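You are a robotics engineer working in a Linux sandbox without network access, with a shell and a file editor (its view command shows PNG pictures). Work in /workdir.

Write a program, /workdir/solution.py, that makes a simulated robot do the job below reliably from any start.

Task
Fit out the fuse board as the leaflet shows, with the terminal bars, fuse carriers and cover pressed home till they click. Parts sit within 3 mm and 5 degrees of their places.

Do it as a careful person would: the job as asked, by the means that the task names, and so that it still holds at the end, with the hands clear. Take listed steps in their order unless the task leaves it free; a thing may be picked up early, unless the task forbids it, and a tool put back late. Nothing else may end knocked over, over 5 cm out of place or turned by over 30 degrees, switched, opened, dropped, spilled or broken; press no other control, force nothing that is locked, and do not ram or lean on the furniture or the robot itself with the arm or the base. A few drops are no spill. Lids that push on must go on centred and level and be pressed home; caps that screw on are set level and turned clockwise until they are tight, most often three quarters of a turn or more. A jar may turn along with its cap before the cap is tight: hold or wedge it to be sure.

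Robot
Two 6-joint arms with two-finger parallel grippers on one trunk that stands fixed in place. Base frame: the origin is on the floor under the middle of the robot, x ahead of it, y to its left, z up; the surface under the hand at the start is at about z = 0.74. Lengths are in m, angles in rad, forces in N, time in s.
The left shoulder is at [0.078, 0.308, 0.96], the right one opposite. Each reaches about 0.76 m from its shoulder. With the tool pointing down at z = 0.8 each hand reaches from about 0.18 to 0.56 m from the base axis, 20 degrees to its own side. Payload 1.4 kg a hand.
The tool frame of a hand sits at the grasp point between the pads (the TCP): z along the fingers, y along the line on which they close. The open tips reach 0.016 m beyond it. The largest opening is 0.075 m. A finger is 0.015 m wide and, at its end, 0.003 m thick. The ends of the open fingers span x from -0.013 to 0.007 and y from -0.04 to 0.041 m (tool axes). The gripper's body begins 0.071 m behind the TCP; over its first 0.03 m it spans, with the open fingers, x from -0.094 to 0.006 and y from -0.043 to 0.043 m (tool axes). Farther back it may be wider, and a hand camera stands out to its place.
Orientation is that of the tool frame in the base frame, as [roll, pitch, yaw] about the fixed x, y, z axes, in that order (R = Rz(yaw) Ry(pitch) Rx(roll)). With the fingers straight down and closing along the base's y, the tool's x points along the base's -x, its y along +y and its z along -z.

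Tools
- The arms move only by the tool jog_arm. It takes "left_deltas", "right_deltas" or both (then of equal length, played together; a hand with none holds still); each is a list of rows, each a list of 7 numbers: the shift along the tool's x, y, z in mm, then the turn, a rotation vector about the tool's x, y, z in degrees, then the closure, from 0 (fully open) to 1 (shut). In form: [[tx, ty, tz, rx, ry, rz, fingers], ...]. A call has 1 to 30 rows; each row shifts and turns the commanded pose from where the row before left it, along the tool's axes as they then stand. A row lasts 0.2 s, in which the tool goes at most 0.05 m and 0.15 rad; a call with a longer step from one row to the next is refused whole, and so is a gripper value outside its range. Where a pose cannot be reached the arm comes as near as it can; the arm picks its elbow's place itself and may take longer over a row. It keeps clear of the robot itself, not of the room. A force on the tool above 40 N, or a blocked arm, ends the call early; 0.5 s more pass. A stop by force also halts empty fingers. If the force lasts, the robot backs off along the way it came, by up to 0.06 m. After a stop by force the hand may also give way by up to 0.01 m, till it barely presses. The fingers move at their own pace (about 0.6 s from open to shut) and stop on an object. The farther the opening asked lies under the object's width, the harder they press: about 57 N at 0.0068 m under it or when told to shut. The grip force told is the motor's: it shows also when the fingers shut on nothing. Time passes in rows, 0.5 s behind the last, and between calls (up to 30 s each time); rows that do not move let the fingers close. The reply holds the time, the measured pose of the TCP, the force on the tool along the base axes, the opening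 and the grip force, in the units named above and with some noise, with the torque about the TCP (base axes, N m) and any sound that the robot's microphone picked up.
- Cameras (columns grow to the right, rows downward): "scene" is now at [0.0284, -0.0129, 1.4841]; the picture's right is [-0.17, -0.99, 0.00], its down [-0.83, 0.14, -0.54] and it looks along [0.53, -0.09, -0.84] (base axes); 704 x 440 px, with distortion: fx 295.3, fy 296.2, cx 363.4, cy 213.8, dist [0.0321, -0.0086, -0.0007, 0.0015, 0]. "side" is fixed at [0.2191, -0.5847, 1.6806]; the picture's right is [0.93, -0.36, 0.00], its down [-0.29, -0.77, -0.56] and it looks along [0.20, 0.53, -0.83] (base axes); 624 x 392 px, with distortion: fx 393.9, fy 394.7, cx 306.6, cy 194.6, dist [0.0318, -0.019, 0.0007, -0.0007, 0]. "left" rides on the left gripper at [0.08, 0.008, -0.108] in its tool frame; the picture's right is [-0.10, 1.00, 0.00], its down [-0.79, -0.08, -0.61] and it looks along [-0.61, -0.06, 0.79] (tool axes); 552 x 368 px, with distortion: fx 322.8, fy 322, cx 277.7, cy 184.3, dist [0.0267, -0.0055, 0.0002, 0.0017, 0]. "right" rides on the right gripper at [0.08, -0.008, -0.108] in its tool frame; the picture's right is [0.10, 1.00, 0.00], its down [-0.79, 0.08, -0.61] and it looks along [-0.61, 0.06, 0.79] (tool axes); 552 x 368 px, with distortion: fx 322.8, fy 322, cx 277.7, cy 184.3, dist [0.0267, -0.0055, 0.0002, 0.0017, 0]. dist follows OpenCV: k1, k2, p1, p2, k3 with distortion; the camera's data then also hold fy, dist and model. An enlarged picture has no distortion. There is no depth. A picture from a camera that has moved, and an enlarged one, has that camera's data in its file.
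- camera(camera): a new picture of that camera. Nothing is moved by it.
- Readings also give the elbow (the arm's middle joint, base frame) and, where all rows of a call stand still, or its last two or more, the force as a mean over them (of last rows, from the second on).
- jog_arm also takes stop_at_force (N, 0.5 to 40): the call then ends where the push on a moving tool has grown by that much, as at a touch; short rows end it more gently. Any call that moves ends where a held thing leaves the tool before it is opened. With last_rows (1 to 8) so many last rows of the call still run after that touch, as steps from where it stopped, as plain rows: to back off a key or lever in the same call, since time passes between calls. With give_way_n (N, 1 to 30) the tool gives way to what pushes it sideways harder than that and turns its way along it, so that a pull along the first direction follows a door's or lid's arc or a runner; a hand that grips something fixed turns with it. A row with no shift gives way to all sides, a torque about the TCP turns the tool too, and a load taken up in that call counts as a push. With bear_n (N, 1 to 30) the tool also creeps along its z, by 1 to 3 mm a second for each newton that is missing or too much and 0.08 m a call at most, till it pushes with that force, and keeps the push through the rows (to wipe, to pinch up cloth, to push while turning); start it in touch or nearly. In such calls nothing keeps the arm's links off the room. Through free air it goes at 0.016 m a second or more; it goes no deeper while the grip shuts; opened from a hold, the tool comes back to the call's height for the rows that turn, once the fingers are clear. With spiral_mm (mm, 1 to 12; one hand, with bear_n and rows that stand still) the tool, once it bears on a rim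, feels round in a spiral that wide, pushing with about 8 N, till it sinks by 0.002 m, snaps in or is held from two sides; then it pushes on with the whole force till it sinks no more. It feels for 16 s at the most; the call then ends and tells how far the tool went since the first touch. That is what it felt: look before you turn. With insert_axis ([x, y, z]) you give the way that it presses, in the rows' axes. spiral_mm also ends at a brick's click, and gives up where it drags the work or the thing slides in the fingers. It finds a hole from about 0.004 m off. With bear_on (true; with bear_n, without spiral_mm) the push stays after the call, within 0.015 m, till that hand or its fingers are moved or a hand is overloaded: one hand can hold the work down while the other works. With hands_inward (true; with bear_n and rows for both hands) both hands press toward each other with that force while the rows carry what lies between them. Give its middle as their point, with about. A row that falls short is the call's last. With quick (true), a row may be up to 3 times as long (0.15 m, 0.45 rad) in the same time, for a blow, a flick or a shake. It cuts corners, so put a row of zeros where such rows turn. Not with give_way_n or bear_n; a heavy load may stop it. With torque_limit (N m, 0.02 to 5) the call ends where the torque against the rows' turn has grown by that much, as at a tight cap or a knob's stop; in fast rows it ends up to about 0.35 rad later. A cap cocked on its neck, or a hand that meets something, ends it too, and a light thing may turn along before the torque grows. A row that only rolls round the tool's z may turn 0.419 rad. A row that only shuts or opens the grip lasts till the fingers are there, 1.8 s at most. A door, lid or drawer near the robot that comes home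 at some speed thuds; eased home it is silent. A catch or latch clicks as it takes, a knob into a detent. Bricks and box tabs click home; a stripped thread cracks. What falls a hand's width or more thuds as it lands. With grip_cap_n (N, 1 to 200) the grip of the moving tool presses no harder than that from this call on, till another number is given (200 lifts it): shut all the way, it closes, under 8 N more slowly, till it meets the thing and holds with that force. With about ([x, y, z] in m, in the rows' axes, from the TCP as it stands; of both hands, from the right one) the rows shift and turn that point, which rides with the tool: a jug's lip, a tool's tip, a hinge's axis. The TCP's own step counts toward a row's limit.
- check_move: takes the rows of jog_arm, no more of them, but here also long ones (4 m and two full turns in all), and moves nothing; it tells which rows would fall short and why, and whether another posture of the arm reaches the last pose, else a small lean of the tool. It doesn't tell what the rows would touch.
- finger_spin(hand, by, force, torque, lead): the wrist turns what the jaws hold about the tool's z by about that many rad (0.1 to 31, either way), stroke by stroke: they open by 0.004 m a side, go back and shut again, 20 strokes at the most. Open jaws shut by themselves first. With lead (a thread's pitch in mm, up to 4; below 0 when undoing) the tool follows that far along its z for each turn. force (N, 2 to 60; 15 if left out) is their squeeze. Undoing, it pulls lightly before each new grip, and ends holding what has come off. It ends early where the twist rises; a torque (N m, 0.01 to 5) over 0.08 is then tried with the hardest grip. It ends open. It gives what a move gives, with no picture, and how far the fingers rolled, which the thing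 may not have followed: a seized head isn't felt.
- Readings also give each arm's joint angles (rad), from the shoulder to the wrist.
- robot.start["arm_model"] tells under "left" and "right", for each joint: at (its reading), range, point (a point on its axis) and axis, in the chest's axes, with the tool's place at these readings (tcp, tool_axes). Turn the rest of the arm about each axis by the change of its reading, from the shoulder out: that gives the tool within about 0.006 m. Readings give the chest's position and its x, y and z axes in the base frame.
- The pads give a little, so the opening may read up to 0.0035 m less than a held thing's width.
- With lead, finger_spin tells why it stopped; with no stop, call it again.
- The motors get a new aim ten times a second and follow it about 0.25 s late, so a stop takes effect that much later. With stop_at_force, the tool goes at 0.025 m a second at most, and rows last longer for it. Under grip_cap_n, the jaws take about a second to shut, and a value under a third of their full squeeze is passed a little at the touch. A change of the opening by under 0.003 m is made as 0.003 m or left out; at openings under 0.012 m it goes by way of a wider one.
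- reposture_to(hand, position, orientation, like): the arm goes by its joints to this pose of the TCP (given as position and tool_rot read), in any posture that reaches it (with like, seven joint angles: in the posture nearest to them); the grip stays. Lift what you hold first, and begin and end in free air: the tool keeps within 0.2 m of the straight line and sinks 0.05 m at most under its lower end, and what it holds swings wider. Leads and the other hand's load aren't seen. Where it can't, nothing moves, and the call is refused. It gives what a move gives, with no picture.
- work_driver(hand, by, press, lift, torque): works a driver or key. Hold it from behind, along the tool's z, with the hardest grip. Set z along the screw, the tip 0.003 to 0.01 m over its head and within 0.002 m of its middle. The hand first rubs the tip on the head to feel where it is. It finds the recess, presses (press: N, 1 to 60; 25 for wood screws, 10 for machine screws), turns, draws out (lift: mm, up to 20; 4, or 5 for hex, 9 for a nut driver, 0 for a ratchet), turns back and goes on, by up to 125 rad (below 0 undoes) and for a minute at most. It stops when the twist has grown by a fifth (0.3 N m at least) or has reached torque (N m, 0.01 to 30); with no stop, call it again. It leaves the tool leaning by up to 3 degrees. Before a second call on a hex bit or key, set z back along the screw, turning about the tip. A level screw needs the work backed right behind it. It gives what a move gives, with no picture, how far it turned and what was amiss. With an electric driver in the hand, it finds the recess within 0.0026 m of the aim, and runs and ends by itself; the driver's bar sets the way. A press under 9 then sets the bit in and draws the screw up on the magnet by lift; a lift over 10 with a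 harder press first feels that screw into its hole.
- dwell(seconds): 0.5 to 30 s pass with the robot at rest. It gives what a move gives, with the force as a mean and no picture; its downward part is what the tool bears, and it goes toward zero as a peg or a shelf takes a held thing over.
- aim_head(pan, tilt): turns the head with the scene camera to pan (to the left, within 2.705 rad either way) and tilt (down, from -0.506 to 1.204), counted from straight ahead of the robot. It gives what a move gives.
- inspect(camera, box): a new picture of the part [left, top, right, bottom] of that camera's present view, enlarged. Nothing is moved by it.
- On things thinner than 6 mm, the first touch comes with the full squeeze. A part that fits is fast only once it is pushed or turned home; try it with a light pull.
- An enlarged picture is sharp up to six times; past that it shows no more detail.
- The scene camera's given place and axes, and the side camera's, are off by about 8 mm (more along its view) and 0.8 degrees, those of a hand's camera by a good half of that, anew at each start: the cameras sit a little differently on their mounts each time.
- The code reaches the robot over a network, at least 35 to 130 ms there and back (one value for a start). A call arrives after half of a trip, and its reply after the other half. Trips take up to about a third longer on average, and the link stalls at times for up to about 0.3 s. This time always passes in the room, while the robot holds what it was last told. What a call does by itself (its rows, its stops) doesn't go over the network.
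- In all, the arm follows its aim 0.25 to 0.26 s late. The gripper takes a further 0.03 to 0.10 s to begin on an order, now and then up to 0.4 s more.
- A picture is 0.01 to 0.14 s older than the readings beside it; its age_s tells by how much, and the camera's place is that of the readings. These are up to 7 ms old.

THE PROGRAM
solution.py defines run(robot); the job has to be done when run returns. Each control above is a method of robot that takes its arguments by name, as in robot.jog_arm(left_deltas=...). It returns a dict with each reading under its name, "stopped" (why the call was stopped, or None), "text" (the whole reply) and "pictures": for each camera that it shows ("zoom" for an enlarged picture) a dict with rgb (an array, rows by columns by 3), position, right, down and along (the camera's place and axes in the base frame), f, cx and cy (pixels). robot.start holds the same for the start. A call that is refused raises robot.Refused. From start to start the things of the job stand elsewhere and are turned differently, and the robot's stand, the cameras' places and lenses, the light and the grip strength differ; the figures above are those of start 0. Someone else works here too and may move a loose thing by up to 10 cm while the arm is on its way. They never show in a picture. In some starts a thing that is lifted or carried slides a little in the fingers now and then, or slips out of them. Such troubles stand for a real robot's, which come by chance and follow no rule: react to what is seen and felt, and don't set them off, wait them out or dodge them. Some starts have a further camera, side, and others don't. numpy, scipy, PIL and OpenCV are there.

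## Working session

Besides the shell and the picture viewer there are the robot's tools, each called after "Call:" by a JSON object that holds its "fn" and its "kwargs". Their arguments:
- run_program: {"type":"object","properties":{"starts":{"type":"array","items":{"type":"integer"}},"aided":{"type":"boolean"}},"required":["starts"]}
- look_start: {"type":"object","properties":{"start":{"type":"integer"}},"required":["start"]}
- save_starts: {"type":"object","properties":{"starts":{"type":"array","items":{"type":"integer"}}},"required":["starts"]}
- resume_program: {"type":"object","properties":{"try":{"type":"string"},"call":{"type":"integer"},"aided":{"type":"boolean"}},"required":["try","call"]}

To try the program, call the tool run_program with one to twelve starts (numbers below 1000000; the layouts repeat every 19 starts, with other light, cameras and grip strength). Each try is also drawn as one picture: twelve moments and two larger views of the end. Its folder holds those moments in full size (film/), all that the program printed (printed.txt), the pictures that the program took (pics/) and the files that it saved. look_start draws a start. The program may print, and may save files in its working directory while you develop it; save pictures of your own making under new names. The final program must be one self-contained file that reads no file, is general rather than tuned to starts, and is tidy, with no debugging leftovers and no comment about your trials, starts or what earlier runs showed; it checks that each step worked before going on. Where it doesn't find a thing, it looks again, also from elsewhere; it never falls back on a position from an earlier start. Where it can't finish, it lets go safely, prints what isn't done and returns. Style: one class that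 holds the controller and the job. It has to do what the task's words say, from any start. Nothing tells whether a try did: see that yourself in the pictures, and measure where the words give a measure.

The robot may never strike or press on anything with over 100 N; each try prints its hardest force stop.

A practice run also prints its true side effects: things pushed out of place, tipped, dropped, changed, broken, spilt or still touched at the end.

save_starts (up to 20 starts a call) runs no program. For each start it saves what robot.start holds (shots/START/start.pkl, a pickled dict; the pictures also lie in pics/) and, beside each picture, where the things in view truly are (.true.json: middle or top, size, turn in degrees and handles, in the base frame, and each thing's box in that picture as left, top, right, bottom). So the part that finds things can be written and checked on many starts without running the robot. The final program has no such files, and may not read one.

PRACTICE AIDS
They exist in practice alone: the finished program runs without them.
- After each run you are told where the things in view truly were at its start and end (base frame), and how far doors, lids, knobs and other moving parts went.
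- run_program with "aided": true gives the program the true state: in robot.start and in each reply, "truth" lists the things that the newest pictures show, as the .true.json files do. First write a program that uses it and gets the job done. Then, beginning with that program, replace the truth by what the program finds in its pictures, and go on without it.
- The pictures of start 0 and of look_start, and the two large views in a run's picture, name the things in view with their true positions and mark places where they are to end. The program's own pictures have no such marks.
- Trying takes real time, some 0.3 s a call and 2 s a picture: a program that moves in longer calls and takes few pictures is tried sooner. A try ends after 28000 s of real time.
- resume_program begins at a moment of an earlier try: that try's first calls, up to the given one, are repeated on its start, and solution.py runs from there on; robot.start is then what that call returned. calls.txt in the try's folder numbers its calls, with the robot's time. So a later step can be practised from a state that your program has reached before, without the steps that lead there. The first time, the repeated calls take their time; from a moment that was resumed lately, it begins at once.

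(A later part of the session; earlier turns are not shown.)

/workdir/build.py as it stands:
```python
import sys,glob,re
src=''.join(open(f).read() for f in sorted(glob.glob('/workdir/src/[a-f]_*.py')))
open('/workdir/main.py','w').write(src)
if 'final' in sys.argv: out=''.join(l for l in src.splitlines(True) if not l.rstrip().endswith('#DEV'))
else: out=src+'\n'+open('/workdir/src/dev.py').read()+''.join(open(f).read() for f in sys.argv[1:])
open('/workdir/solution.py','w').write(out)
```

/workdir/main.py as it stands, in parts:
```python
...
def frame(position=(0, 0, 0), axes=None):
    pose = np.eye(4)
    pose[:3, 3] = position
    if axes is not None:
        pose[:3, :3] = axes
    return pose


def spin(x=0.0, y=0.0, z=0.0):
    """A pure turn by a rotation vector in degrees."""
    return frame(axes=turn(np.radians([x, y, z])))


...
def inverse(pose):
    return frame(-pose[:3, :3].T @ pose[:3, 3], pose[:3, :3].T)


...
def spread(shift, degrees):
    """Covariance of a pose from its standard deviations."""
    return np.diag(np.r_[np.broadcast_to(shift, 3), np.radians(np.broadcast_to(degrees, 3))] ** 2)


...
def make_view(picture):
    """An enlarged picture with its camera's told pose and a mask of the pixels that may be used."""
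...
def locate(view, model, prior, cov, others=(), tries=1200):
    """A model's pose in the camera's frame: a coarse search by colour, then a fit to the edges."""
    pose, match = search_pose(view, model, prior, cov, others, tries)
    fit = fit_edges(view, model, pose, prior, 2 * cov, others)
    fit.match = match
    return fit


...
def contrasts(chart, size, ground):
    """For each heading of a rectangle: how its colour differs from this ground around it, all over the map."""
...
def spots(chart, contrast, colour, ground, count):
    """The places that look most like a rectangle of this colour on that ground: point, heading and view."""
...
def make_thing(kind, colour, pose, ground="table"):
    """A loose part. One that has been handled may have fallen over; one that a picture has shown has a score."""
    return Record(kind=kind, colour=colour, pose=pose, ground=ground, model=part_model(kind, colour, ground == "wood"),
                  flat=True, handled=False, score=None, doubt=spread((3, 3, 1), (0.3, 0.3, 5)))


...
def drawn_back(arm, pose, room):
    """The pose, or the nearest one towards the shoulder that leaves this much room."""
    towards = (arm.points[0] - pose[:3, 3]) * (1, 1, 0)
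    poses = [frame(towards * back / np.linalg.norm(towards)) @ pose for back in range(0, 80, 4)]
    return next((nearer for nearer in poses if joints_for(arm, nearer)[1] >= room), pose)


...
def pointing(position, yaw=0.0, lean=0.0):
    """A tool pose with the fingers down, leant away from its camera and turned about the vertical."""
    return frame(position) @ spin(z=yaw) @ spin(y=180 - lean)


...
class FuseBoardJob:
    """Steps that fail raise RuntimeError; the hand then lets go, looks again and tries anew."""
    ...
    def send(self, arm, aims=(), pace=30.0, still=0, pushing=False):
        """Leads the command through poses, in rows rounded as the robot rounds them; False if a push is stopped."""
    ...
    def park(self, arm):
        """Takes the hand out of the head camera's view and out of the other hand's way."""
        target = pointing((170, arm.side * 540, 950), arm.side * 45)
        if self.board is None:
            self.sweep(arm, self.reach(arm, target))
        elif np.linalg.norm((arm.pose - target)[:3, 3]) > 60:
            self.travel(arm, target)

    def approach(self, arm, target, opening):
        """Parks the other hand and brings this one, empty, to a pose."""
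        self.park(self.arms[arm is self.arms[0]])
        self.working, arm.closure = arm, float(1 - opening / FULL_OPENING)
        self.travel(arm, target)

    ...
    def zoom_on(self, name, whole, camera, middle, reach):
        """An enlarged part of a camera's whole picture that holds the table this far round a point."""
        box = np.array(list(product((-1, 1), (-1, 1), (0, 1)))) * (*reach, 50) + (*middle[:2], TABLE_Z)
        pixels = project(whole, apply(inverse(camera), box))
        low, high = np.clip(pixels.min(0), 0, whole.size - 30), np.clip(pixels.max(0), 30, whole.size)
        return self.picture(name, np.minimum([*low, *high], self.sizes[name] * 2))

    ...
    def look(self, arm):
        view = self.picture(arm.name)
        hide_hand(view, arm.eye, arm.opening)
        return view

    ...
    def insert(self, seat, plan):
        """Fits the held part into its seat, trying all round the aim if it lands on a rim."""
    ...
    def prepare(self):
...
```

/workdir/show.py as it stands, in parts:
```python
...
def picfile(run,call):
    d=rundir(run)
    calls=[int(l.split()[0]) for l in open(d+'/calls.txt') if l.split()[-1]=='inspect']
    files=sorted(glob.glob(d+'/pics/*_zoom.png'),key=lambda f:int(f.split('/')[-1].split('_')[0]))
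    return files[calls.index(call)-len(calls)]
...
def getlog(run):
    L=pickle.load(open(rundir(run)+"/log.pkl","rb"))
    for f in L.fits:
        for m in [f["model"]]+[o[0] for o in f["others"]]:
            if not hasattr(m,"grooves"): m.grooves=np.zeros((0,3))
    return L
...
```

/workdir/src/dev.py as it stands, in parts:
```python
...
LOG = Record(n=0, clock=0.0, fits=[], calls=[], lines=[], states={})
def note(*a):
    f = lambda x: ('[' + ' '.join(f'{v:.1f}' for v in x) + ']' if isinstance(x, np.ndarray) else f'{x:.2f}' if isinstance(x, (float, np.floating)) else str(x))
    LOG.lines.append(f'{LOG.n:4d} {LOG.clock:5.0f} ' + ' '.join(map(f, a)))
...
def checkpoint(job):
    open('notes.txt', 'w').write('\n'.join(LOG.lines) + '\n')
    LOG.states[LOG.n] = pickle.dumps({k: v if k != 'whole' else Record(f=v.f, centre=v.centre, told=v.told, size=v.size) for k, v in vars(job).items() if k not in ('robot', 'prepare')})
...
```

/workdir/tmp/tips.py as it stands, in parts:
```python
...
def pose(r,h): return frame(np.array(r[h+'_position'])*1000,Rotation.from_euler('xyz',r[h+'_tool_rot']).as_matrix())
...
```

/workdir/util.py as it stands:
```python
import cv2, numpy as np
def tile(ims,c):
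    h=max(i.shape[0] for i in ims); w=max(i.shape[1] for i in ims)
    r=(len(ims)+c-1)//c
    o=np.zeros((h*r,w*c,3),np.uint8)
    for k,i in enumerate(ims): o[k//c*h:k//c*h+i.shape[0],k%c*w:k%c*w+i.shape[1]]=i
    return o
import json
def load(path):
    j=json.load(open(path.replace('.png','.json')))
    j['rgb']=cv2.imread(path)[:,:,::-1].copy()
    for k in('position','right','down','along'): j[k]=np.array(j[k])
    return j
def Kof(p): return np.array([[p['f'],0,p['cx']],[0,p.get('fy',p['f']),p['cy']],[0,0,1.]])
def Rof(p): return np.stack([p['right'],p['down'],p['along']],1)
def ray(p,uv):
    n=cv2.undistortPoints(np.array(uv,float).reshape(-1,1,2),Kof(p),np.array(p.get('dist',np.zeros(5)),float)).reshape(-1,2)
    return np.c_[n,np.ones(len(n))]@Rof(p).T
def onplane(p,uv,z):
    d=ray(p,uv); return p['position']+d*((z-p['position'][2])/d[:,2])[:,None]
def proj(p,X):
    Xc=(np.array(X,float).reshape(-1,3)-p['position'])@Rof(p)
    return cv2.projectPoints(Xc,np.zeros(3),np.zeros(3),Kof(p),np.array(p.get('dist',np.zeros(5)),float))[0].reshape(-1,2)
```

View /workdir/tmp/b.png

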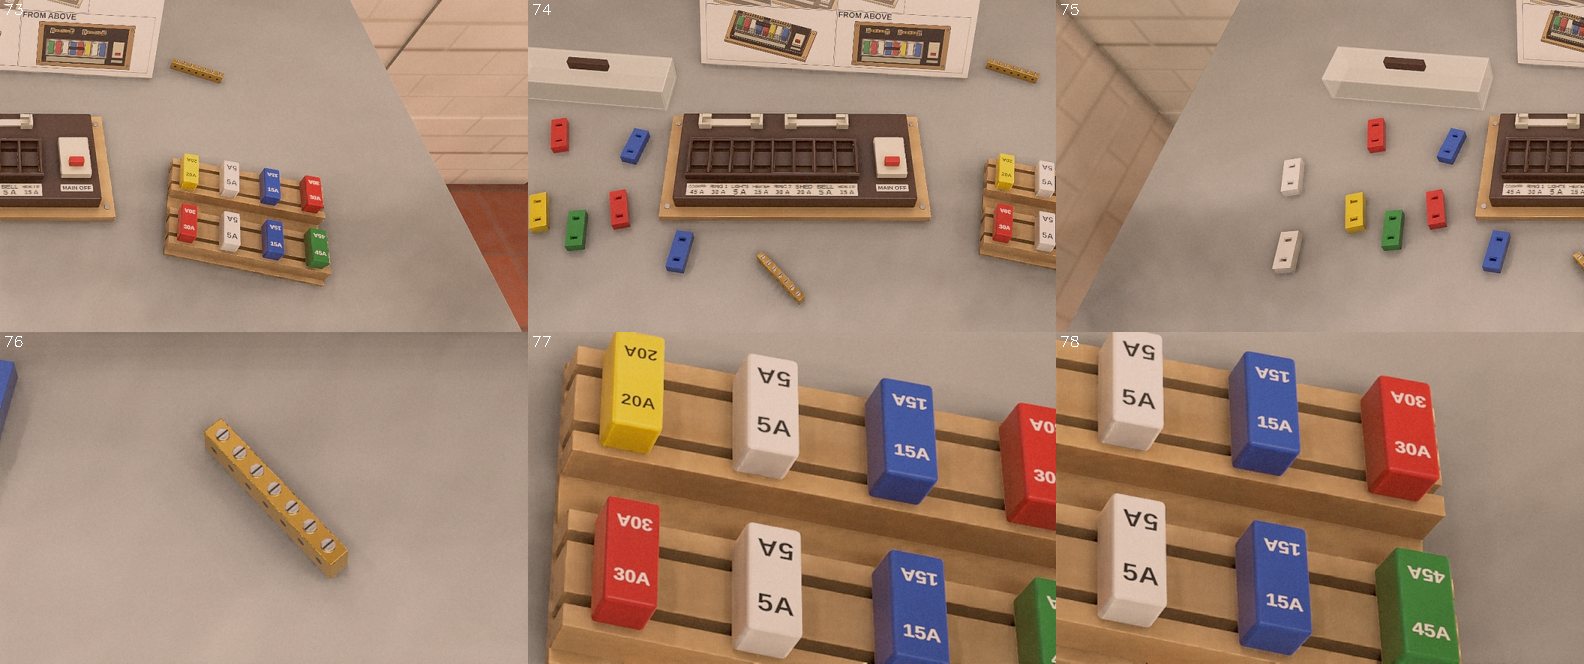

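View /workdir/tmp/a.png

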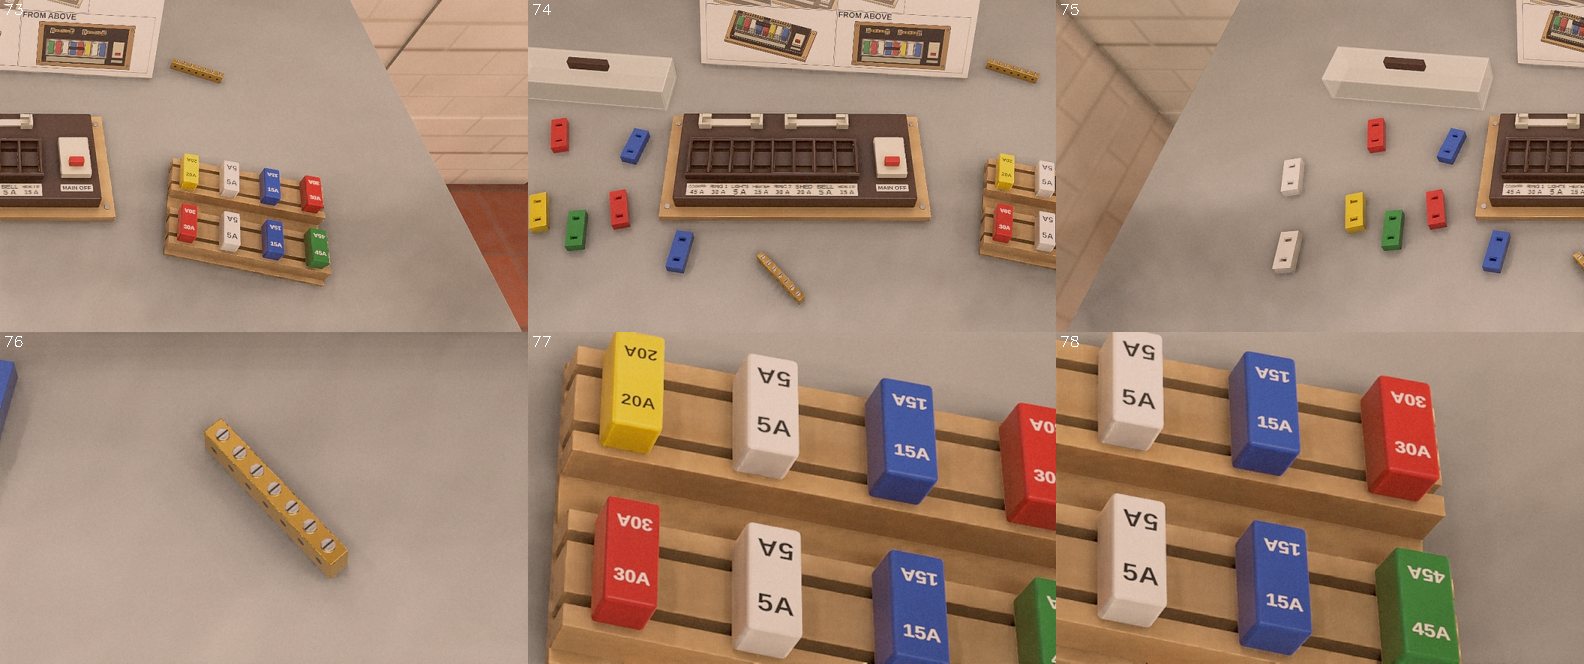

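```bash
cd /workdir; grep inspect runs/048_start110/calls.txt | awk '$1>=38 && $1<=46 || $1>=450 && $1<=470' | cut -c1-80; python3 show.py 048_start110 84,86,41,42,45,457 3 x 0.75
```

```text
40 71.1 s inspect
41 71.3 s inspect
42 71.4 s inspect
45 96.6 s inspect
451 1005.9 s inspect
452 1006.0 s inspect
453 1006.2 s inspect
457 1025.3 s inspect
462 1038.5 s inspect
463 1038.7 s inspect
464 1038.8 s inspect
467 1056.2 s inspect
469 1060.8 s inspect
```

View /workdir/tmp/a.png

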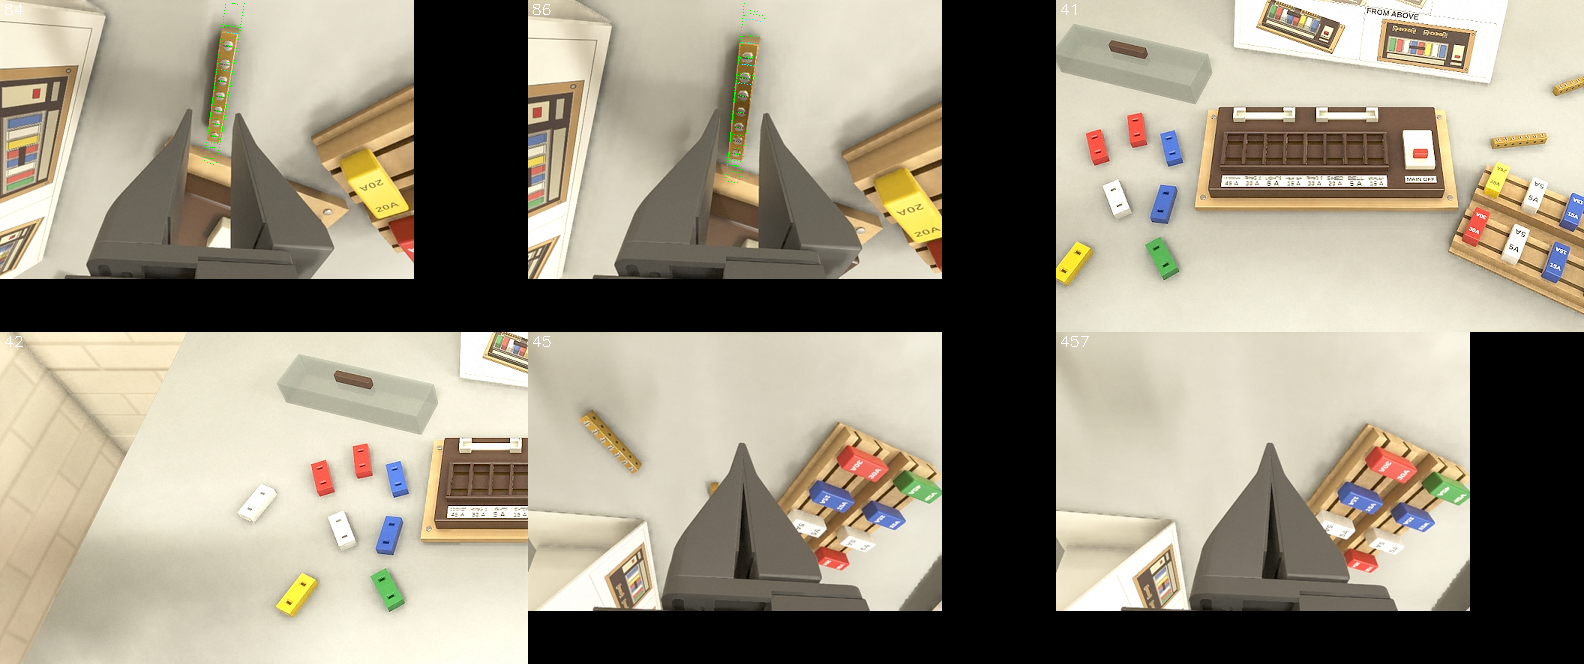

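```bash
cd /workdir; cat tmp/t_seeds.py | head -50; cat util.py | head -40; cat > tmp/t_w.py <<'E'
import sys; sys.path.insert(0,'/workdir')
from show import *
import main
main.note=lambda *a:None
L=getlog('048_start110')
s=pickle.loads(L.states[46])
job=FuseBoardJob.__new__(FuseBoardJob); vars(job).update(s); job.loose=[]
views=[make_view(load(picfile('048_start110',c))) for c in (40,41,42)]
chart=job.chart(views,job.head)
cv2.imwrite('/workdir/tmp/a.png',cv2.resize(np.clip(chart.rgb[::-1,::-1,::-1],0,255).astype(np.uint8),None,fx=2,fy=2))
contrast=contrasts(chart,(22,52),'table')
eye=chart.camera[:3,3]
for point,yaw,view in spots(chart,contrast,'white','table',8):
    x,y,_=eye+(point-eye)*(747-eye[2])/(point[2]-eye[2])
    thing=make_thing('shield','white',frame((x,y,740)))
    fit=locate(view,thing.model,inverse(chart.camera)@thing.pose@spin(z=yaw),spread((4,4,.3),(.1,.1,10)),tries=300)
    print(point,yaw,fit.match,fit.quality)
E
python3 tmp/t_w.py
```

```text
import sys; sys.path.insert(0,'/workdir')
import main; from main import *
from show import *
main.note=lambda *a:None
np.set_printoptions(precision=0,suppress=True,linewidth=200)
S=pickle.load(open('/workdir/tmp/surveys.pkl','rb'))
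miss=Counter(); tot=Counter(); false=Counter()
for run,(blob,files) in list(S.items())[int(sys.argv[1])::int(sys.argv[2])]:
    job=FuseBoardJob.__new__(FuseBoardJob); vars(job).update(pickle.loads(blob)); job.seats=seats(); job.mirages=[]
    if not hasattr(job,'leaflet'): job.leaflet=pickle.loads(pickle.load(open('/workdir/tmp/lay2.pkl','rb'))[int(run.split('start')[1])%19])['leaflet']
    things=[make_thing(t.kind,t.colour,t.pose,t.ground) for t in job.loose]
    job.rack=[(solid(rack_blocks()),t.pose) for t in things if t.ground=='wood']
    views=[make_view(load(f)) for f in files]; o=[]
    job.loose=things
    chart=job.chart(views,job.head,("wood","housing"))
    for colour in 'brass green red white blue yellow'.split():
        p=patches(chart,colour)
        if p: o.append(f'FALSE {colour} {[q[:2] for q in p]}'); false[colour]+=len(p)
    for pick in (0,1):
        seen=Counter(); gone=[]
        for t in things:
            if t.kind!='cover' and (seen[t.colour,t.kind]==pick): gone.append(t)
            seen[t.colour,t.kind]+=1
        job.loose=[t for t in things if not any(t is g for g in gone)]
        chart=job.chart(views,job.head,("wood","housing"))
        for t in gone:
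            p=patches(chart,t.colour); m=apply(t.pose,middle_of(t.kind)[:3,3])
            d=min([np.linalg.norm((q-m)[:2]) for q in p],default=999); tot[t.kind,t.colour]+=1
            if d>25: o.append(f'miss {t.colour} {t.kind} {m[:2]} {d:.0f}'); miss[t.kind,t.colour]+=1
    if o: print(run,'; '.join(o),flush=True)
print('false',dict(false)); print('miss',{k:f'{miss[k]}/{tot[k]}' for k in tot if miss[k]})
import cv2, numpy as np
def tile(ims,c):
    h=max(i.shape[0] for i in ims); w=max(i.shape[1] for i in ims)
    r=(len(ims)+c-1)//c
    o=np.zeros((h*r,w*c,3),np.uint8)
    for k,i in enumerate(ims): o[k//c*h:k//c*h+i.shape[0],k%c*w:k%c*w+i.shape[1]]=i
    return o
import json
def load(path):
    j=json.load(open(path.replace('.png','.json')))
    j['rgb']=cv2.imread(path)[:,:,::-1].copy()
    for k in('position','right','down','along'): j[k]=np.array(j[k])
    return j
def Kof(p): return np.array([[p['f'],0,p['cx']],[0,p.get('fy',p['f']),p['cy']],[0,0,1.]])
def Rof(p): return np.stack([p['right'],p['down'],p['along']],1)
def ray(p,uv):
    n=cv2.undistortPoints(np.array(uv,float).reshape(-1,1,2),Kof(p),np.array(p.get('dist',np.zeros(5)),float)).reshape(-1,2)
    return np.c_[n,np.ones(len(n))]@Rof(p).T
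def onplane(p,uv,z):
    d=ray(p,uv); return p['position']+d*((z-p['position'][2])/d[:,2])[:,None]
def proj(p,X):
    Xc=(np.array(X,float).reshape(-1,3)-p['position'])@Rof(p)
    return cv2.projectPoints(Xc,np.zeros(3),np.zeros(3),Kof(p),np.array(p.get('dist',np.zeros(5)),float))[0].reshape(-1,2)
[696. 226. 748.] 168 0.68131554 0.8214285714285714
[700. 254. 748.] 168 0.52019936 0.8571428571428571
[734. 370. 748.] 156 0.59201396 0.75
[ 296. -442.  748.] 0 0.6656438 0.0
[460. 148. 748.] 168 0.00017872949 0.0
[470. 284. 748.] 120 0.7682379 1.0
[ 294. -100.  748.] 0 0.46060202 0.0
[294. -68. 748.] 0 0.4687482 0.0
```

View /workdir/tmp/a.png

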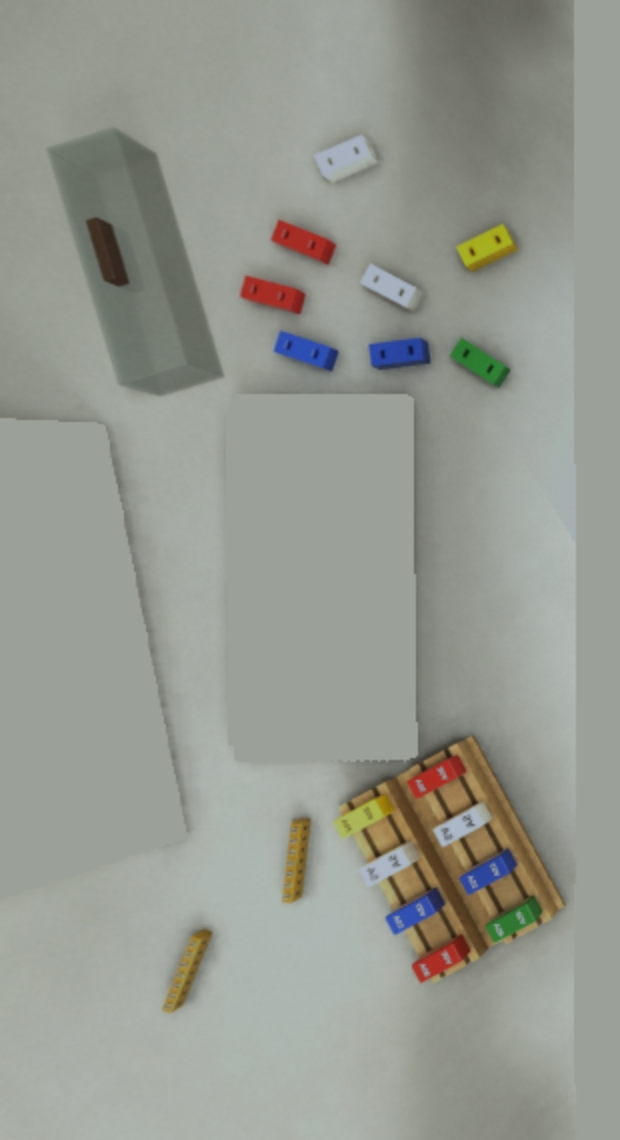

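Call:
{"fn": "save_starts", "kwargs": {"starts": [200,201,202,203,204,205,206,207,208,209,210,211,212,213,214,215,216,217,218,219]}}

```text
shots/200: start.pkl, pics/000_scene.true.json, pics/000_right.true.json, pics/000_left.true.json, pics/000_side.true.json
shots/201: start.pkl, pics/000_scene.true.json, pics/000_right.true.json, pics/000_left.true.json, pics/000_side.true.json
shots/202: start.pkl, pics/000_scene.true.json, pics/000_right.true.json, pics/000_left.true.json, pics/000_side.true.json
shots/203: start.pkl, pics/000_scene.true.json, pics/000_right.true.json, pics/000_left.true.json, pics/000_side.true.json
shots/204: start.pkl, pics/000_scene.true.json, pics/000_right.true.json, pics/000_left.true.json, pics/000_side.true.json
shots/205: start.pkl, pics/000_scene.true.json, pics/000_right.true.json, pics/000_left.true.json, pics/000_side.true.json
shots/206: start.pkl, pics/000_scene.true.json, pics/000_right.true.json, pics/000_left.true.json, pics/000_side.true.json
shots/207: start.pkl, pics/000_scene.true.json, pics/000_right.true.json, pics/000_left.true.json, pics/000_side.true.json
shots/208: start.pkl, pics/000_scene.true.json, pics/000_right.true.json, pics/000_left.true.json, pics/000_side.true.json
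shots/209: start.pkl, pics/000_scene.true.json, pics/000_right.true.json, pics/000_left.true.json, pics/000_side.true.json
shots/210: start.pkl, pics/000_scene.true.json, pics/000_right.true.json, pics/000_left.true.json, pics/000_side.true.json
shots/211: start.pkl, pics/000_scene.true.json, pics/000_right.true.json, pics/000_left.true.json, pics/000_side.true.json
shots/212: start.pkl, pics/000_scene.true.json, pics/000_right.true.json, pics/000_left.true.json, pics/000_side.true.json
shots/213: start.pkl, pics/000_scene.true.json, pics/000_right.true.json, pics/000_left.true.json, pics/000_side.true.json
shots/214: start.pkl, pics/000_scene.true.json, pics/000_right.true.json, pics/000_left.true.json, pics/000_side.true.json
shots/215: start.pkl, pics/000_scene.true.json, pics/000_right.true.json, pics/000_left.true.json, pics/000_side.true.json
shots/216: start.pkl, pics/000_scene.true.json, pics/000_right.true.json, pics/000_left.true.json, pics/000_side.true.json
shots/217: start.pkl, pics/000_scene.true.json, pics/000_right.true.json, pics/000_left.true.json, pics/000_side.true.json
shots/218: start.pkl, pics/000_scene.true.json, pics/000_right.true.json, pics/000_left.true.json, pics/000_side.true.json
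shots/219: start.pkl, pics/000_scene.true.json, pics/000_right.true.json, pics/000_left.true.json, pics/000_side.true.json
```

```bash
cd /workdir; ls shots | wc -l; ls shots/200/* ; df -h . | tail -1; ls runs | wc -l
```

```text
44
shots/200/start.pkl

shots/200/pics:
000_left.json
000_left.png
000_left.true.json
000_right.json
000_right.png
000_right.true.json
000_scene.json
000_scene.png
000_scene.true.json
000_side.json
000_side.png
000_side.true.json
/dev/vda        252G  4.6G   77G   6% /
115
```

```bash
cd /workdir; cat > tmp/t_light.py <<'E'
import sys,glob; sys.path.insert(0,'/workdir')
from main import *
from util import *
rows={}
for f in sorted(glob.glob('/workdir/runs/*/pics/000_scene.png'))+sorted(glob.glob('/workdir/shots/*/pics/000_scene.png')):
    n=int(f.split('/')[3].split('start')[-1]) if 'runs' in f else int(f.split('/')[3])
    if n in rows and 'runs' in f: continue
    try: p=load(f)
    except Exception: continue
    pts=np.array([(x,y,.74) for x in np.arange(.33,.7,.02) for y in np.arange(-.45,.45,.02)])
    uv=proj(p,pts).round().astype(int); ok=(uv>=0).all(1)&(uv<p['rgb'].shape[1::-1]).all(1)
    c=np.median(p['rgb'][uv[ok,1],uv[ok,0]],0); rows[n]=(c,f)
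A=np.array([[n,*c,c.mean(),c[0]/c[1],c[2]/c[1]] for n,(c,f) in rows.items()])
np.set_printoptions(precision=2,suppress=True,linewidth=200)
print(len(A),np.percentile(A[:,4:],[0,5,25,50,75,95,100],axis=0).T)
for k,name in ((4,'bright'),(5,'r/g'),(6,'b/g')):
    o=A[np.argsort(A[:,k])]; print(name,[(int(a[0]),round(float(a[k]),2)) for a in o[:7]],[(int(a[0]),round(float(a[k]),2)) for a in o[-7:]])
ims=[cv2.resize(cv2.imread(f'/workdir/shots/{n}/pics/000_scene.png'),None,fx=.45,fy=.45,interpolation=cv2.INTER_AREA) for n in range(200,220)]
cv2.imwrite('/workdir/tmp/a.png',tile(ims,5))
E
python3 tmp/t_light.py
```

```text
115 [[ 88.33 116.33 131.67 139.33 145.33 159.8  205.33]
 [  0.95   0.99   1.03   1.05   1.08   1.12   1.26]
 [  0.83   0.85   0.89   0.92   0.95   0.99   1.02]]
bright [(123, 88.33), (69, 111.67), (201, 114.67), (102, 115.33), (56, 115.67), (114, 116.33), (104, 116.33)] [(25, 159.0), (10, 161.67), (200, 162.0), (42, 164.0), (58, 167.33), (110, 180.67), (18, 205.33)]
r/g [(47, 0.95), (218, 0.97), (6, 0.97), (14, 0.99), (5, 0.99), (45, 0.99), (52, 0.99)] [(23, 1.12), (208, 1.12), (209, 1.14), (89, 1.14), (46, 1.14), (80, 1.19), (123, 1.26)]
b/g [(123, 0.83), (80, 0.83), (213, 0.83), (17, 0.83), (97, 0.84), (46, 0.84), (89, 0.85)] [(218, 0.99), (5, 0.99), (58, 0.99), (92, 1.0), (15, 1.0), (50, 1.01), (107, 1.02)]
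```

View /workdir/tmp/a.png

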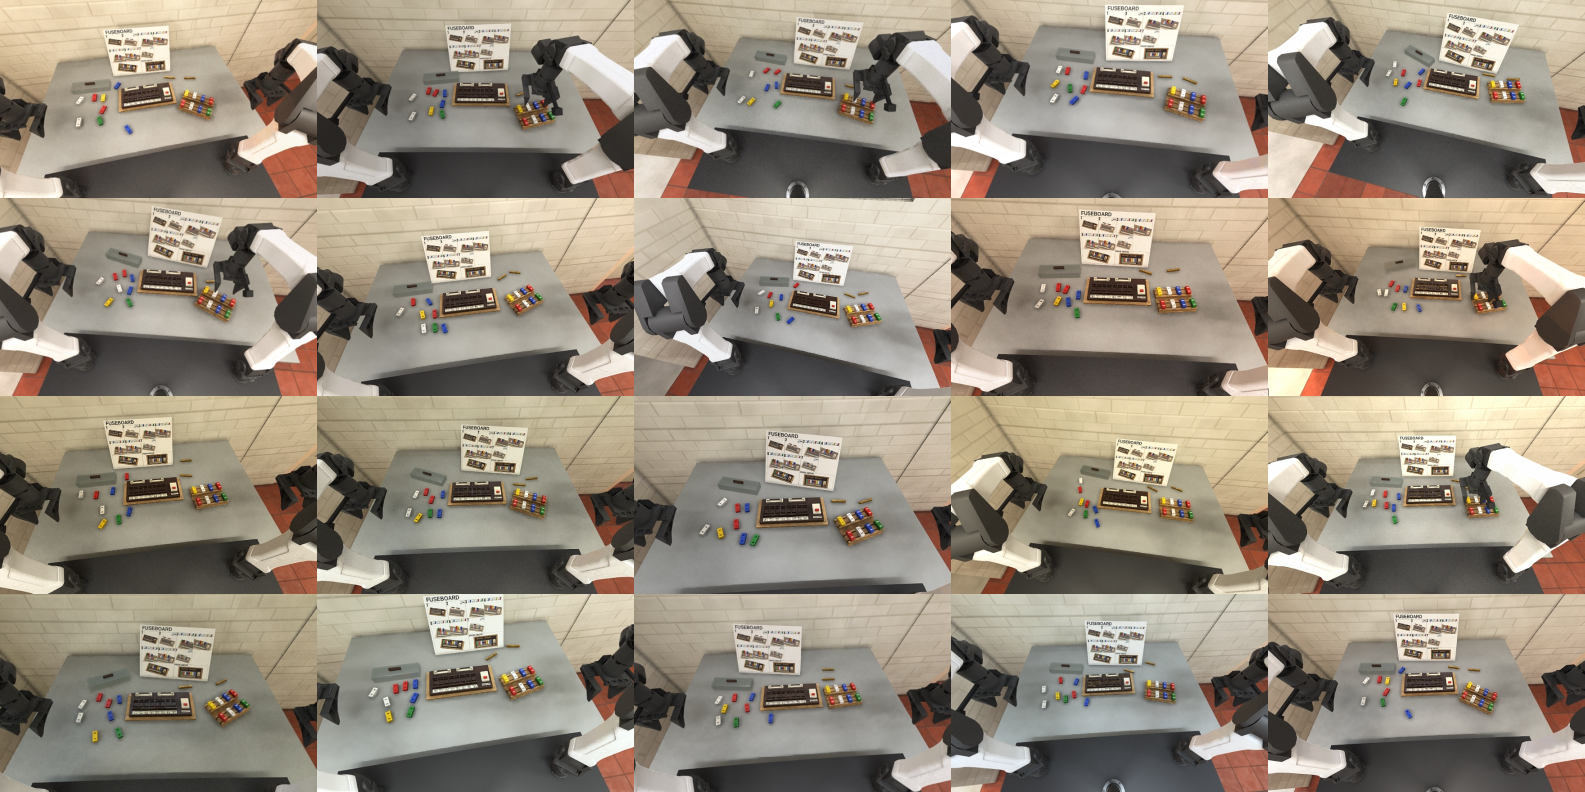

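```bash
cd /workdir; cat > tmp/s_views.py <<'E'

def script(job):
    job.prepare()
    out=[]
    job.send(job.moved, still=1); checkpoint(job); note('checkpoint')
    for t in job.loose:
        if t.kind=='bar' or t.colour=='white':
            job.zoom_on("scene", job.whole, job.head, t.pose[:3,3], (60, 60)); out.append(('close',LOG.n,t.kind,t.colour,t.pose))
    for arm, (x, y) in product(job.arms[::-1], ((540, 470), (540, 380), (530, 290), (490, 200), (440, 110))):
        job.approach(arm, drawn_back(arm, pointing((x, arm.side * y, 880), -arm.side * 80), 12), 0)
        view = job.look(arm); out.append(('hand',LOG.n,arm.pose @ inverse(arm.eye),cv2.imencode('.png', view.free)[1]))
    pickle.dump(out,open('views.pkl','wb'))
    for arm in job.arms: job.park(arm)
E
python3 build.py tmp/s_views.py; cat tmp/t_ex.py; cat tmp/fallen.py | head -40
```

```text
import sys,time; sys.path.insert(0,'/workdir'); sys.path.insert(0,'/workdir/tmp')
import main; main.note=lambda *a: NOTES.append(a); NOTES=[]
from exam import get, shots
from shots import *
S=shots(); which=sys.argv[1]; bad=[]; sc=[]; t0=time.time()
for n in (map(int,sys.argv[2:]) if len(sys.argv)>2 else range(len(S))):
    o=S[n]
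    if which not in o: continue
    v,cam,c=get(o,which,None); t=main.examine(v,cam,o['kind'],o['colour'],c,[])
    tilt=np.degrees(np.arccos(np.clip(t.pose[2,2],-1,1))); ok=abs(tilt-o['truth']['tilt'])<8
    m=sorted((float(x.split()[1]) for x in NOTES[-1][6:]),reverse=True); sc.append(t.score)
    if not ok or m[0]-m[1]<.4 or len(sys.argv)>2: print(n,o['kind'][0],o['colour'],o['truth']['tilt'],f'{t.score:.2f}',t.flat,*NOTES[-1][6:],'' if ok else 'XXX')
print(np.sort(sc).round(2),time.time()-t0)
import sys; sys.path.insert(0,'/workdir/tmp')
from plans import *
def up(p): v=lie_of(p)[:3,2]; i=np.abs(v).argmax(); return ('+' if v[i]>0 else '-')+'xyz'[i]
def lean(tool): return int(np.sign(-tool[2,0])*np.degrees(np.arccos(-tool[2,2])))
kind=sys.argv[1]; rng=np.random.default_rng(int(sys.argv[2])); bad=0; N=int(sys.argv[3]); moves=[]; T=[]
for n in range(N):
    s=rng.integers(19); job=setup(s); o=[]
    order=list(KINDS); job.loose=[x for x in job.loose if order.index(x.kind)>=order.index(kind)]
    mine=[x for x in job.seats if x.kind==kind]; k=rng.integers(len(mine))
    for seat in job.seats:
        if order.index(seat.kind)<order.index(kind) or any(seat is m for m in mine[:k]): seat.filled=True
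    for m in mine[:k]: job.loose.pop([i for i,t in enumerate(job.loose) if (t.kind,t.colour)==(kind,m.colour)][0])
    seat=mine[k]; ts=[t for t in job.loose if (t.kind,t.colour)==(kind,seat.colour)]; old=ts[0].pose.copy()
    old[0,3]=min(old[0,3],660)
    job.loose=[t for t in job.loose if t is not ts[0]]
    for t in ts[1:]: t.colour='brown'
    rests=resting_poses(kind); model=part_model(kind,seat.colour); around=job.obstacles()
    for _ in range(5000):
        mode=rng.random()
        rest=rests[rng.choice(6,p=dict(bar=[0,0,0,.35,.35,.3],shield=[.2,0,0,.2,.2,.4],carrier=[.05,.1,.1,.25,.25,.25])[kind])]
        pose=frame((*old[:2,3]+rng.normal(0,30,2),0))@spin(z=heading(old)+rng.normal(0,30))@rest; flat=True
        if kind=='carrier' and n%3==1: pose=raised(pose,26)
        if kind=='carrier' and n%3==2:
            row=[p for m,p in job.rack]; c=np.mean([p[:3,3] for p in row],0); side=np.sign((c-old[:3,3])@old[:3,1])
            pose=old@frame((rng.normal(0,15),40*side,6))@spin(x=rng.choice([-41,41]))@inverse(middle_of(kind)); flat=False
            if clearance(apply(pose,surface_points(model)),job.known())>-30: break
        gap=clearance(apply(pose,surface_points(model)),around)
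        if 0.1<gap and (gap<.5 or not(kind=='carrier' and n%3==1)) and pose[0,3]>330: break
    t=make_thing(kind,seat.colour,pose); t.flat=flat; job.loose.append(t)
    def put_down(arm):
        p=job.last; o.append(f'[{"T" if hasattr(p,"turns") else "R"} {p.arm.name[0]} {getattr(p.take,"way","")} {lean(p.thing.pose@p.take.grip)}>{lean(p.spot@p.turned@p.take.hold)} {up(p.spot)} {p.spot[:2,3]} c{p.cost:.0f}]'); job.loose.append(make_thing(kind,p.thing.colour,p.spot))
    def drag(p): o.append(f'[DRAG {p.shift[:2]}]'); p.thing.pose=frame(p.shift)@p.thing.pose
    def pick(p): job.loose=[t for t in job.loose if t is not p.thing]; job.working=p.arm; job.last=p; return True
    def insert(seat,p): seat.filled=True; o.append(f'{p.arm.name[0]}{p.lean}')
    job.put_down,job.drag,job.pick,job.insert,job.survey=put_down,drag,pick,insert,lambda:0
    t0=time.time()
    try: job.fill(seat)
    except RuntimeError as e: o.append('FAIL'); bad+=1
    moves.append(len(o)-1); T.append(time.time()-t0)
    if 'FAIL' in o or 'v' in sys.argv: print(n,s,k,up(pose),'' if flat else 'tilt',pose[:3,3],f'{heading(pose@lie_of(pose)):.0f}',*o,f'{T[-1]:.0f}s',flush=True)
```

Call:
{"fn": "run_program", "kwargs": {"starts": [18,110,123,80,58]}}

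```text
start 18: the program ran to its end; ended at 139 s after 81 calls; force stops 0; side effects: none; picture: runs/050_start18/film.png
truly, at the start (base frame, m): green fuse shield middle [0.395, 0.204, 0.747], turned -76.0 degrees; red fuse shield middle [0.551, 0.335, 0.747], turned -84.0 degrees; white fuse shield middle [0.439, 0.407, 0.747], turned -110.0 degrees; blue fuse shield middle [0.458, 0.26, 0.747], turned -74.0 degrees; red fuse shield middle [0.538, 0.288, 0.747], turned -104.0 degrees; yellow fuse shield middle [0.46, 0.317, 0.747], turned -102.0 degrees; white fuse shield middle [0.539, 0.418, 0.747], turned -83.0 degrees; blue fuse shield middle [0.504, 0.214, 0.747], turned -86.0 degrees; green fuse carrier middle [0.46, -0.389, 0.767], turned -84.0 degrees; red fuse carrier middle [0.445, -0.234, 0.767], turned -84.0 degrees; white fuse carrier middle [0.53, -0.278, 0.767], turned -84.0 degrees; blue fuse carrier middle [0.455, -0.337, 0.767], turned -84.0 degrees; red fuse carrier middle [0.54, -0.381, 0.767], turned -84.0 degrees; yellow fuse carrier middle [0.525, -0.226, 0.767], turned -84.0 degrees; white fuse carrier middle [0.45, -0.285, 0.767], turned -84.0 degrees; blue fuse carrier middle [0.535, -0.329, 0.767], turned -84.0 degrees
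truly, at the end (base frame, m): green fuse shield middle [0.395, 0.204, 0.747], turned -76.0 degrees; red fuse shield middle [0.551, 0.335, 0.747], turned -84.0 degrees; white fuse shield middle [0.439, 0.407, 0.747], turned -110.0 degrees; blue fuse shield middle [0.458, 0.26, 0.747], turned -74.0 degrees; red fuse shield middle [0.538, 0.288, 0.747], turned -104.0 degrees; yellow fuse shield middle [0.46, 0.317, 0.747], turned -102.0 degrees; white fuse shield middle [0.539, 0.418, 0.747], turned -83.0 degrees; blue fuse shield middle [0.504, 0.214, 0.747], turned -86.0 degrees; green fuse carrier middle [0.46, -0.389, 0.767], turned -84.0 degrees; red fuse carrier middle [0.445, -0.234, 0.767], turned -84.0 degrees; white fuse carrier middle [0.53, -0.278, 0.767], turned -84.0 degrees; blue fuse carrier middle [0.455, -0.337, 0.767], turned -84.0 degrees; red fuse carrier middle [0.54, -0.381, 0.767], turned -84.0 degrees; yellow fuse carrier middle [0.525, -0.226, 0.767], turned -84.0 degrees; white fuse carrier middle [0.45, -0.285, 0.767], turned -84.0 degrees; blue fuse carrier middle [0.535, -0.329, 0.767], turned -84.0 degrees

start 110: the program ran to its end; ended at 139 s after 81 calls; force stops 0; side effects: none; picture: runs/050_start110/film.png
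truly, at the start (base frame, m): green fuse shield middle [0.382, 0.214, 0.747], turned -57.0 degrees; red fuse shield middle [0.558, 0.336, 0.747], turned -68.0 degrees; white fuse shield middle [0.47, 0.29, 0.747], turned -62.0 degrees; blue fuse shield middle [0.463, 0.224, 0.747], turned -97.0 degrees; red fuse shield middle [0.589, 0.283, 0.747], turned -75.0 degrees; yellow fuse shield middle [0.374, 0.329, 0.747], turned -116.0 degrees; white fuse shield middle [0.514, 0.42, 0.747], turned -113.0 degrees; blue fuse shield middle [0.556, 0.227, 0.747], turned -71.0 degrees; green fuse carrier middle [0.34, -0.331, 0.767], turned -118.0 degrees; red fuse carrier middle [0.413, -0.193, 0.767], turned -118.0 degrees; white fuse carrier middle [0.459, -0.277, 0.767], turned -118.0 degrees; blue fuse carrier middle [0.364, -0.285, 0.767], turned -118.0 degrees; red fuse carrier middle [0.41, -0.368, 0.767], turned -118.0 degrees; yellow fuse carrier middle [0.484, -0.231, 0.767], turned -118.0 degrees; white fuse carrier middle [0.389, -0.239, 0.767], turned -118.0 degrees; blue fuse carrier middle [0.435, -0.322, 0.767], turned -118.0 degrees
truly, at the end (base frame, m): green fuse shield middle [0.382, 0.214, 0.747], turned -57.0 degrees; red fuse shield middle [0.558, 0.336, 0.747], turned -68.0 degrees; white fuse shield middle [0.47, 0.29, 0.747], turned -62.0 degrees; blue fuse shield middle [0.463, 0.224, 0.747], turned -97.0 degrees; red fuse shield middle [0.589, 0.283, 0.747], turned -75.0 degrees; yellow fuse shield middle [0.374, 0.329, 0.747], turned -116.0 degrees; white fuse shield middle [0.514, 0.42, 0.747], turned -113.0 degrees; blue fuse shield middle [0.556, 0.227, 0.747], turned -71.0 degrees; green fuse carrier middle [0.34, -0.331, 0.767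], turned -118.0 degrees; red fuse carrier middle [0.413, -0.193, 0.767], turned -118.0 degrees; white fuse carrier middle [0.459, -0.277, 0.767], turned -118.0 degrees; blue fuse carrier middle [0.364, -0.285, 0.767], turned -118.0 degrees; red fuse carrier middle [0.41, -0.368, 0.767], turned -118.0 degrees; yellow fuse carrier middle [0.484, -0.231, 0.767], turned -118.0 degrees; white fuse carrier middle [0.389, -0.239, 0.767], turned -118.0 degrees; blue fuse carrier middle [0.435, -0.322, 0.767], turned -118.0 degrees

start 123: the program ran to its end; ended at 135 s after 79 calls; force stops 0; side effects: none; picture: runs/050_start123/film.png
truly, at the start (base frame, m): green fuse shield middle [0.437, 0.285, 0.747], turned -84.0 degrees; red fuse shield middle [0.592, 0.341, 0.747], turned -78.0 degrees; white fuse shield middle [0.405, 0.413, 0.747], turned -85.0 degrees; blue fuse shield middle [0.407, 0.146, 0.747], turned -99.0 degrees; red fuse shield middle [0.469, 0.234, 0.747], turned -77.0 degrees; yellow fuse shield middle [0.463, 0.34, 0.747], turned -76.0 degrees; white fuse shield middle [0.519, 0.441, 0.747], turned -78.0 degrees; blue fuse shield middle [0.573, 0.229, 0.747], turned -104.0 degrees; green fuse carrier middle [0.398, -0.415, 0.767], turned -103.0 degrees; red fuse carrier middle [0.433, -0.263, 0.767], turned -103.0 degrees; white fuse carrier middle [0.499, -0.332, 0.767], turned -103.0 degrees; blue fuse carrier middle [0.41, -0.365, 0.767], turned -103.0 degrees; red fuse carrier middle [0.476, -0.433, 0.767], turned -103.0 degrees; yellow fuse carrier middle [0.511, -0.281, 0.767], turned -103.0 degrees; white fuse carrier middle [0.421, -0.314, 0.767], turned -103.0 degrees; blue fuse carrier middle [0.488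, -0.382, 0.767], turned -103.0 degrees
truly, at the end (base frame, m): green fuse shield middle [0.437, 0.285, 0.747], turned -84.0 degrees; red fuse shield middle [0.592, 0.341, 0.747], turned -78.0 degrees; white fuse shield middle [0.405, 0.413, 0.747], turned -85.0 degrees; blue fuse shield middle [0.407, 0.146, 0.747], turned -99.0 degrees; red fuse shield middle [0.469, 0.234, 0.747], turned -77.0 degrees; yellow fuse shield middle [0.463, 0.34, 0.747], turned -76.0 degrees; white fuse shield middle [0.519, 0.441, 0.747], turned -78.0 degrees; blue fuse shield middle [0.573, 0.229, 0.747], turned -104.0 degrees; green fuse carrier middle [0.398, -0.415, 0.767], turned -103.0 degrees; red fuse carrier middle [0.433, -0.263, 0.767], turned -103.0 degrees; white fuse carrier middle [0.499, -0.332, 0.767], turned -103.0 degrees; blue fuse carrier middle [0.41, -0.365, 0.767], turned -103.0 degrees; red fuse carrier middle [0.476, -0.433, 0.767], turned -103.0 degrees; yellow fuse carrier middle [0.511, -0.281, 0.767], turned -103.0 degrees; white fuse carrier middle [0.421, -0.314, 0.767], turned -103.0 degrees; blue fuse carrier middle [0.488, -0.382, 0.767], turned -103.0 degrees

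start 80: the program ran to its end; ended at 130 s after 79 calls; force stops 0; side effects: none; picture: runs/050_start80/film.png
truly, at the start (base frame, m): green fuse shield middle [0.397, 0.244, 0.747], turned -80.0 degrees; red fuse shield middle [0.591, 0.338, 0.747], turned -69.0 degrees; white fuse shield middle [0.396, 0.338, 0.747], turned -107.0 degrees; blue fuse shield middle [0.345, 0.158, 0.747], turned -62.0 degrees; red fuse shield middle [0.475, 0.255, 0.747], turned -88.0 degrees; yellow fuse shield middle [0.485, 0.298, 0.747], turned -91.0 degrees; white fuse shield middle [0.678, 0.357, 0.747], turned -72.0 degrees; blue fuse shield middle [0.439, 0.189, 0.747], turned -57.0 degrees; green fuse carrier middle [0.459, -0.413, 0.767], turned -92.0 degrees; red fuse carrier middle [0.464, -0.257, 0.767], turned -92.0 degrees; white fuse carrier middle [0.542, -0.312, 0.767], turned -92.0 degrees; blue fuse carrier middle [0.46, -0.361, 0.767], turned -92.0 degrees; red fuse carrier middle [0.538, -0.416, 0.767], turned -92.0 degrees; yellow fuse carrier middle [0.544, -0.26, 0.767], turned -92.0 degrees; white fuse carrier middle [0.462, -0.309, 0.767], turned -92.0 degrees; blue fuse carrier middle [0.54, -0.364, 0.767], turned -92.0 degrees
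truly, at the end (base frame, m): green fuse shield middle [0.397, 0.244, 0.747], turned -80.0 degrees; red fuse shield middle [0.591, 0.338, 0.747], turned -69.0 degrees; white fuse shield middle [0.396, 0.338, 0.747], turned -107.0 degrees; blue fuse shield middle [0.345, 0.158, 0.747], turned -62.0 degrees; red fuse shield middle [0.475, 0.255, 0.747], turned -88.0 degrees; yellow fuse shield middle [0.485, 0.298, 0.747], turned -91.0 degrees; white fuse shield middle [0.678, 0.357, 0.747], turned -72.0 degrees; blue fuse shield middle [0.439, 0.189, 0.747], turned -57.0 degrees; green fuse carrier middle [0.459, -0.413, 0.767], turned -92.0 degrees; red fuse carrier middle [0.464, -0.257, 0.767], turned -92.0 degrees; white fuse carrier middle [0.542, -0.312, 0.767], turned -92.0 degrees; blue fuse carrier middle [0.46, -0.361, 0.767], turned -92.0 degrees; red fuse carrier middle [0.538, -0.416, 0.767], turned -92.0 degrees; yellow fuse carrier middle [0.544, -0.26, 0.767], turned -92.0 degrees; white fuse carrier middle [0.462, -0.309, 0.767], turned -92.0 degrees; blue fuse carrier middle [0.54, -0.364, 0.767], turned -92.0 degrees

start 58: the program ran to its end; ended at 138 s after 82 calls; force stops 0; side effects: none; picture: runs/050_start58/film.png
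truly, at the start (base frame, m): green fuse shield middle [0.368, 0.201, 0.747], turned -81.0 degrees; red fuse shield middle [0.545, 0.349, 0.747], turned -90.0 degrees; white fuse shield middle [0.436, 0.297, 0.747], turned -83.0 degrees; blue fuse shield middle [0.409, 0.144, 0.747], turned -102.0 degrees; red fuse shield middle [0.674, 0.167, 0.747], turned -88.0 degrees; yellow fuse shield middle [0.352, 0.286, 0.747], turned -118.0 degrees; white fuse shield middle [0.559, 0.44, 0.747], turned -86.0 degrees; blue fuse shield middle [0.565, 0.251, 0.747], turned -94.0 degrees; green fuse carrier middle [0.43, -0.413, 0.767], turned -84.0 degrees; red fuse carrier middle [0.415, -0.257, 0.767], turned -84.0 degrees; white fuse carrier middle [0.5, -0.301, 0.767], turned -84.0 degrees; blue fuse carrier middle [0.425, -0.361, 0.767], turned -84.0 degrees; red fuse carrier middle [0.51, -0.405, 0.767], turned -84.0 degrees; yellow fuse carrier middle [0.495, -0.25, 0.767], turned -84.0 degrees; white fuse carrier middle [0.42, -0.309, 0.767], turned -84.0 degrees; blue fuse carrier middle [0.505, -0.353, 0.767], turned -84.0 degrees
truly, at the end (base frame, m): green fuse shield middle [0.368, 0.201, 0.747], turned -81.0 degrees; red fuse shield middle [0.545, 0.349, 0.747], turned -90.0 degrees; white fuse shield middle [0.436, 0.297, 0.747], turned -83.0 degrees; blue fuse shield middle [0.409, 0.144, 0.747], turned -102.0 degrees; red fuse shield middle [0.674, 0.167, 0.747], turned -88.0 degrees; yellow fuse shield middle [0.352, 0.286, 0.747], turned -118.0 degrees; white fuse shield middle [0.559, 0.44, 0.747], turned -86.0 degrees; blue fuse shield middle [0.565, 0.251, 0.747], turned -94.0 degrees; green fuse carrier middle [0.43, -0.413, 0.767], turned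 -84.0 degrees; red fuse carrier middle [0.415, -0.257, 0.767], turned -84.0 degrees; white fuse carrier middle [0.5, -0.301, 0.767], turned -84.0 degrees; blue fuse carrier middle [0.425, -0.361, 0.767], turned -84.0 degrees; red fuse carrier middle [0.51, -0.405, 0.767], turned -84.0 degrees; yellow fuse carrier middle [0.495, -0.25, 0.767], turned -84.0 degrees; white fuse carrier middle [0.42, -0.309, 0.767], turned -84.0 degrees; blue fuse carrier middle [0.505, -0.353, 0.767], turned -84.0 degrees
```

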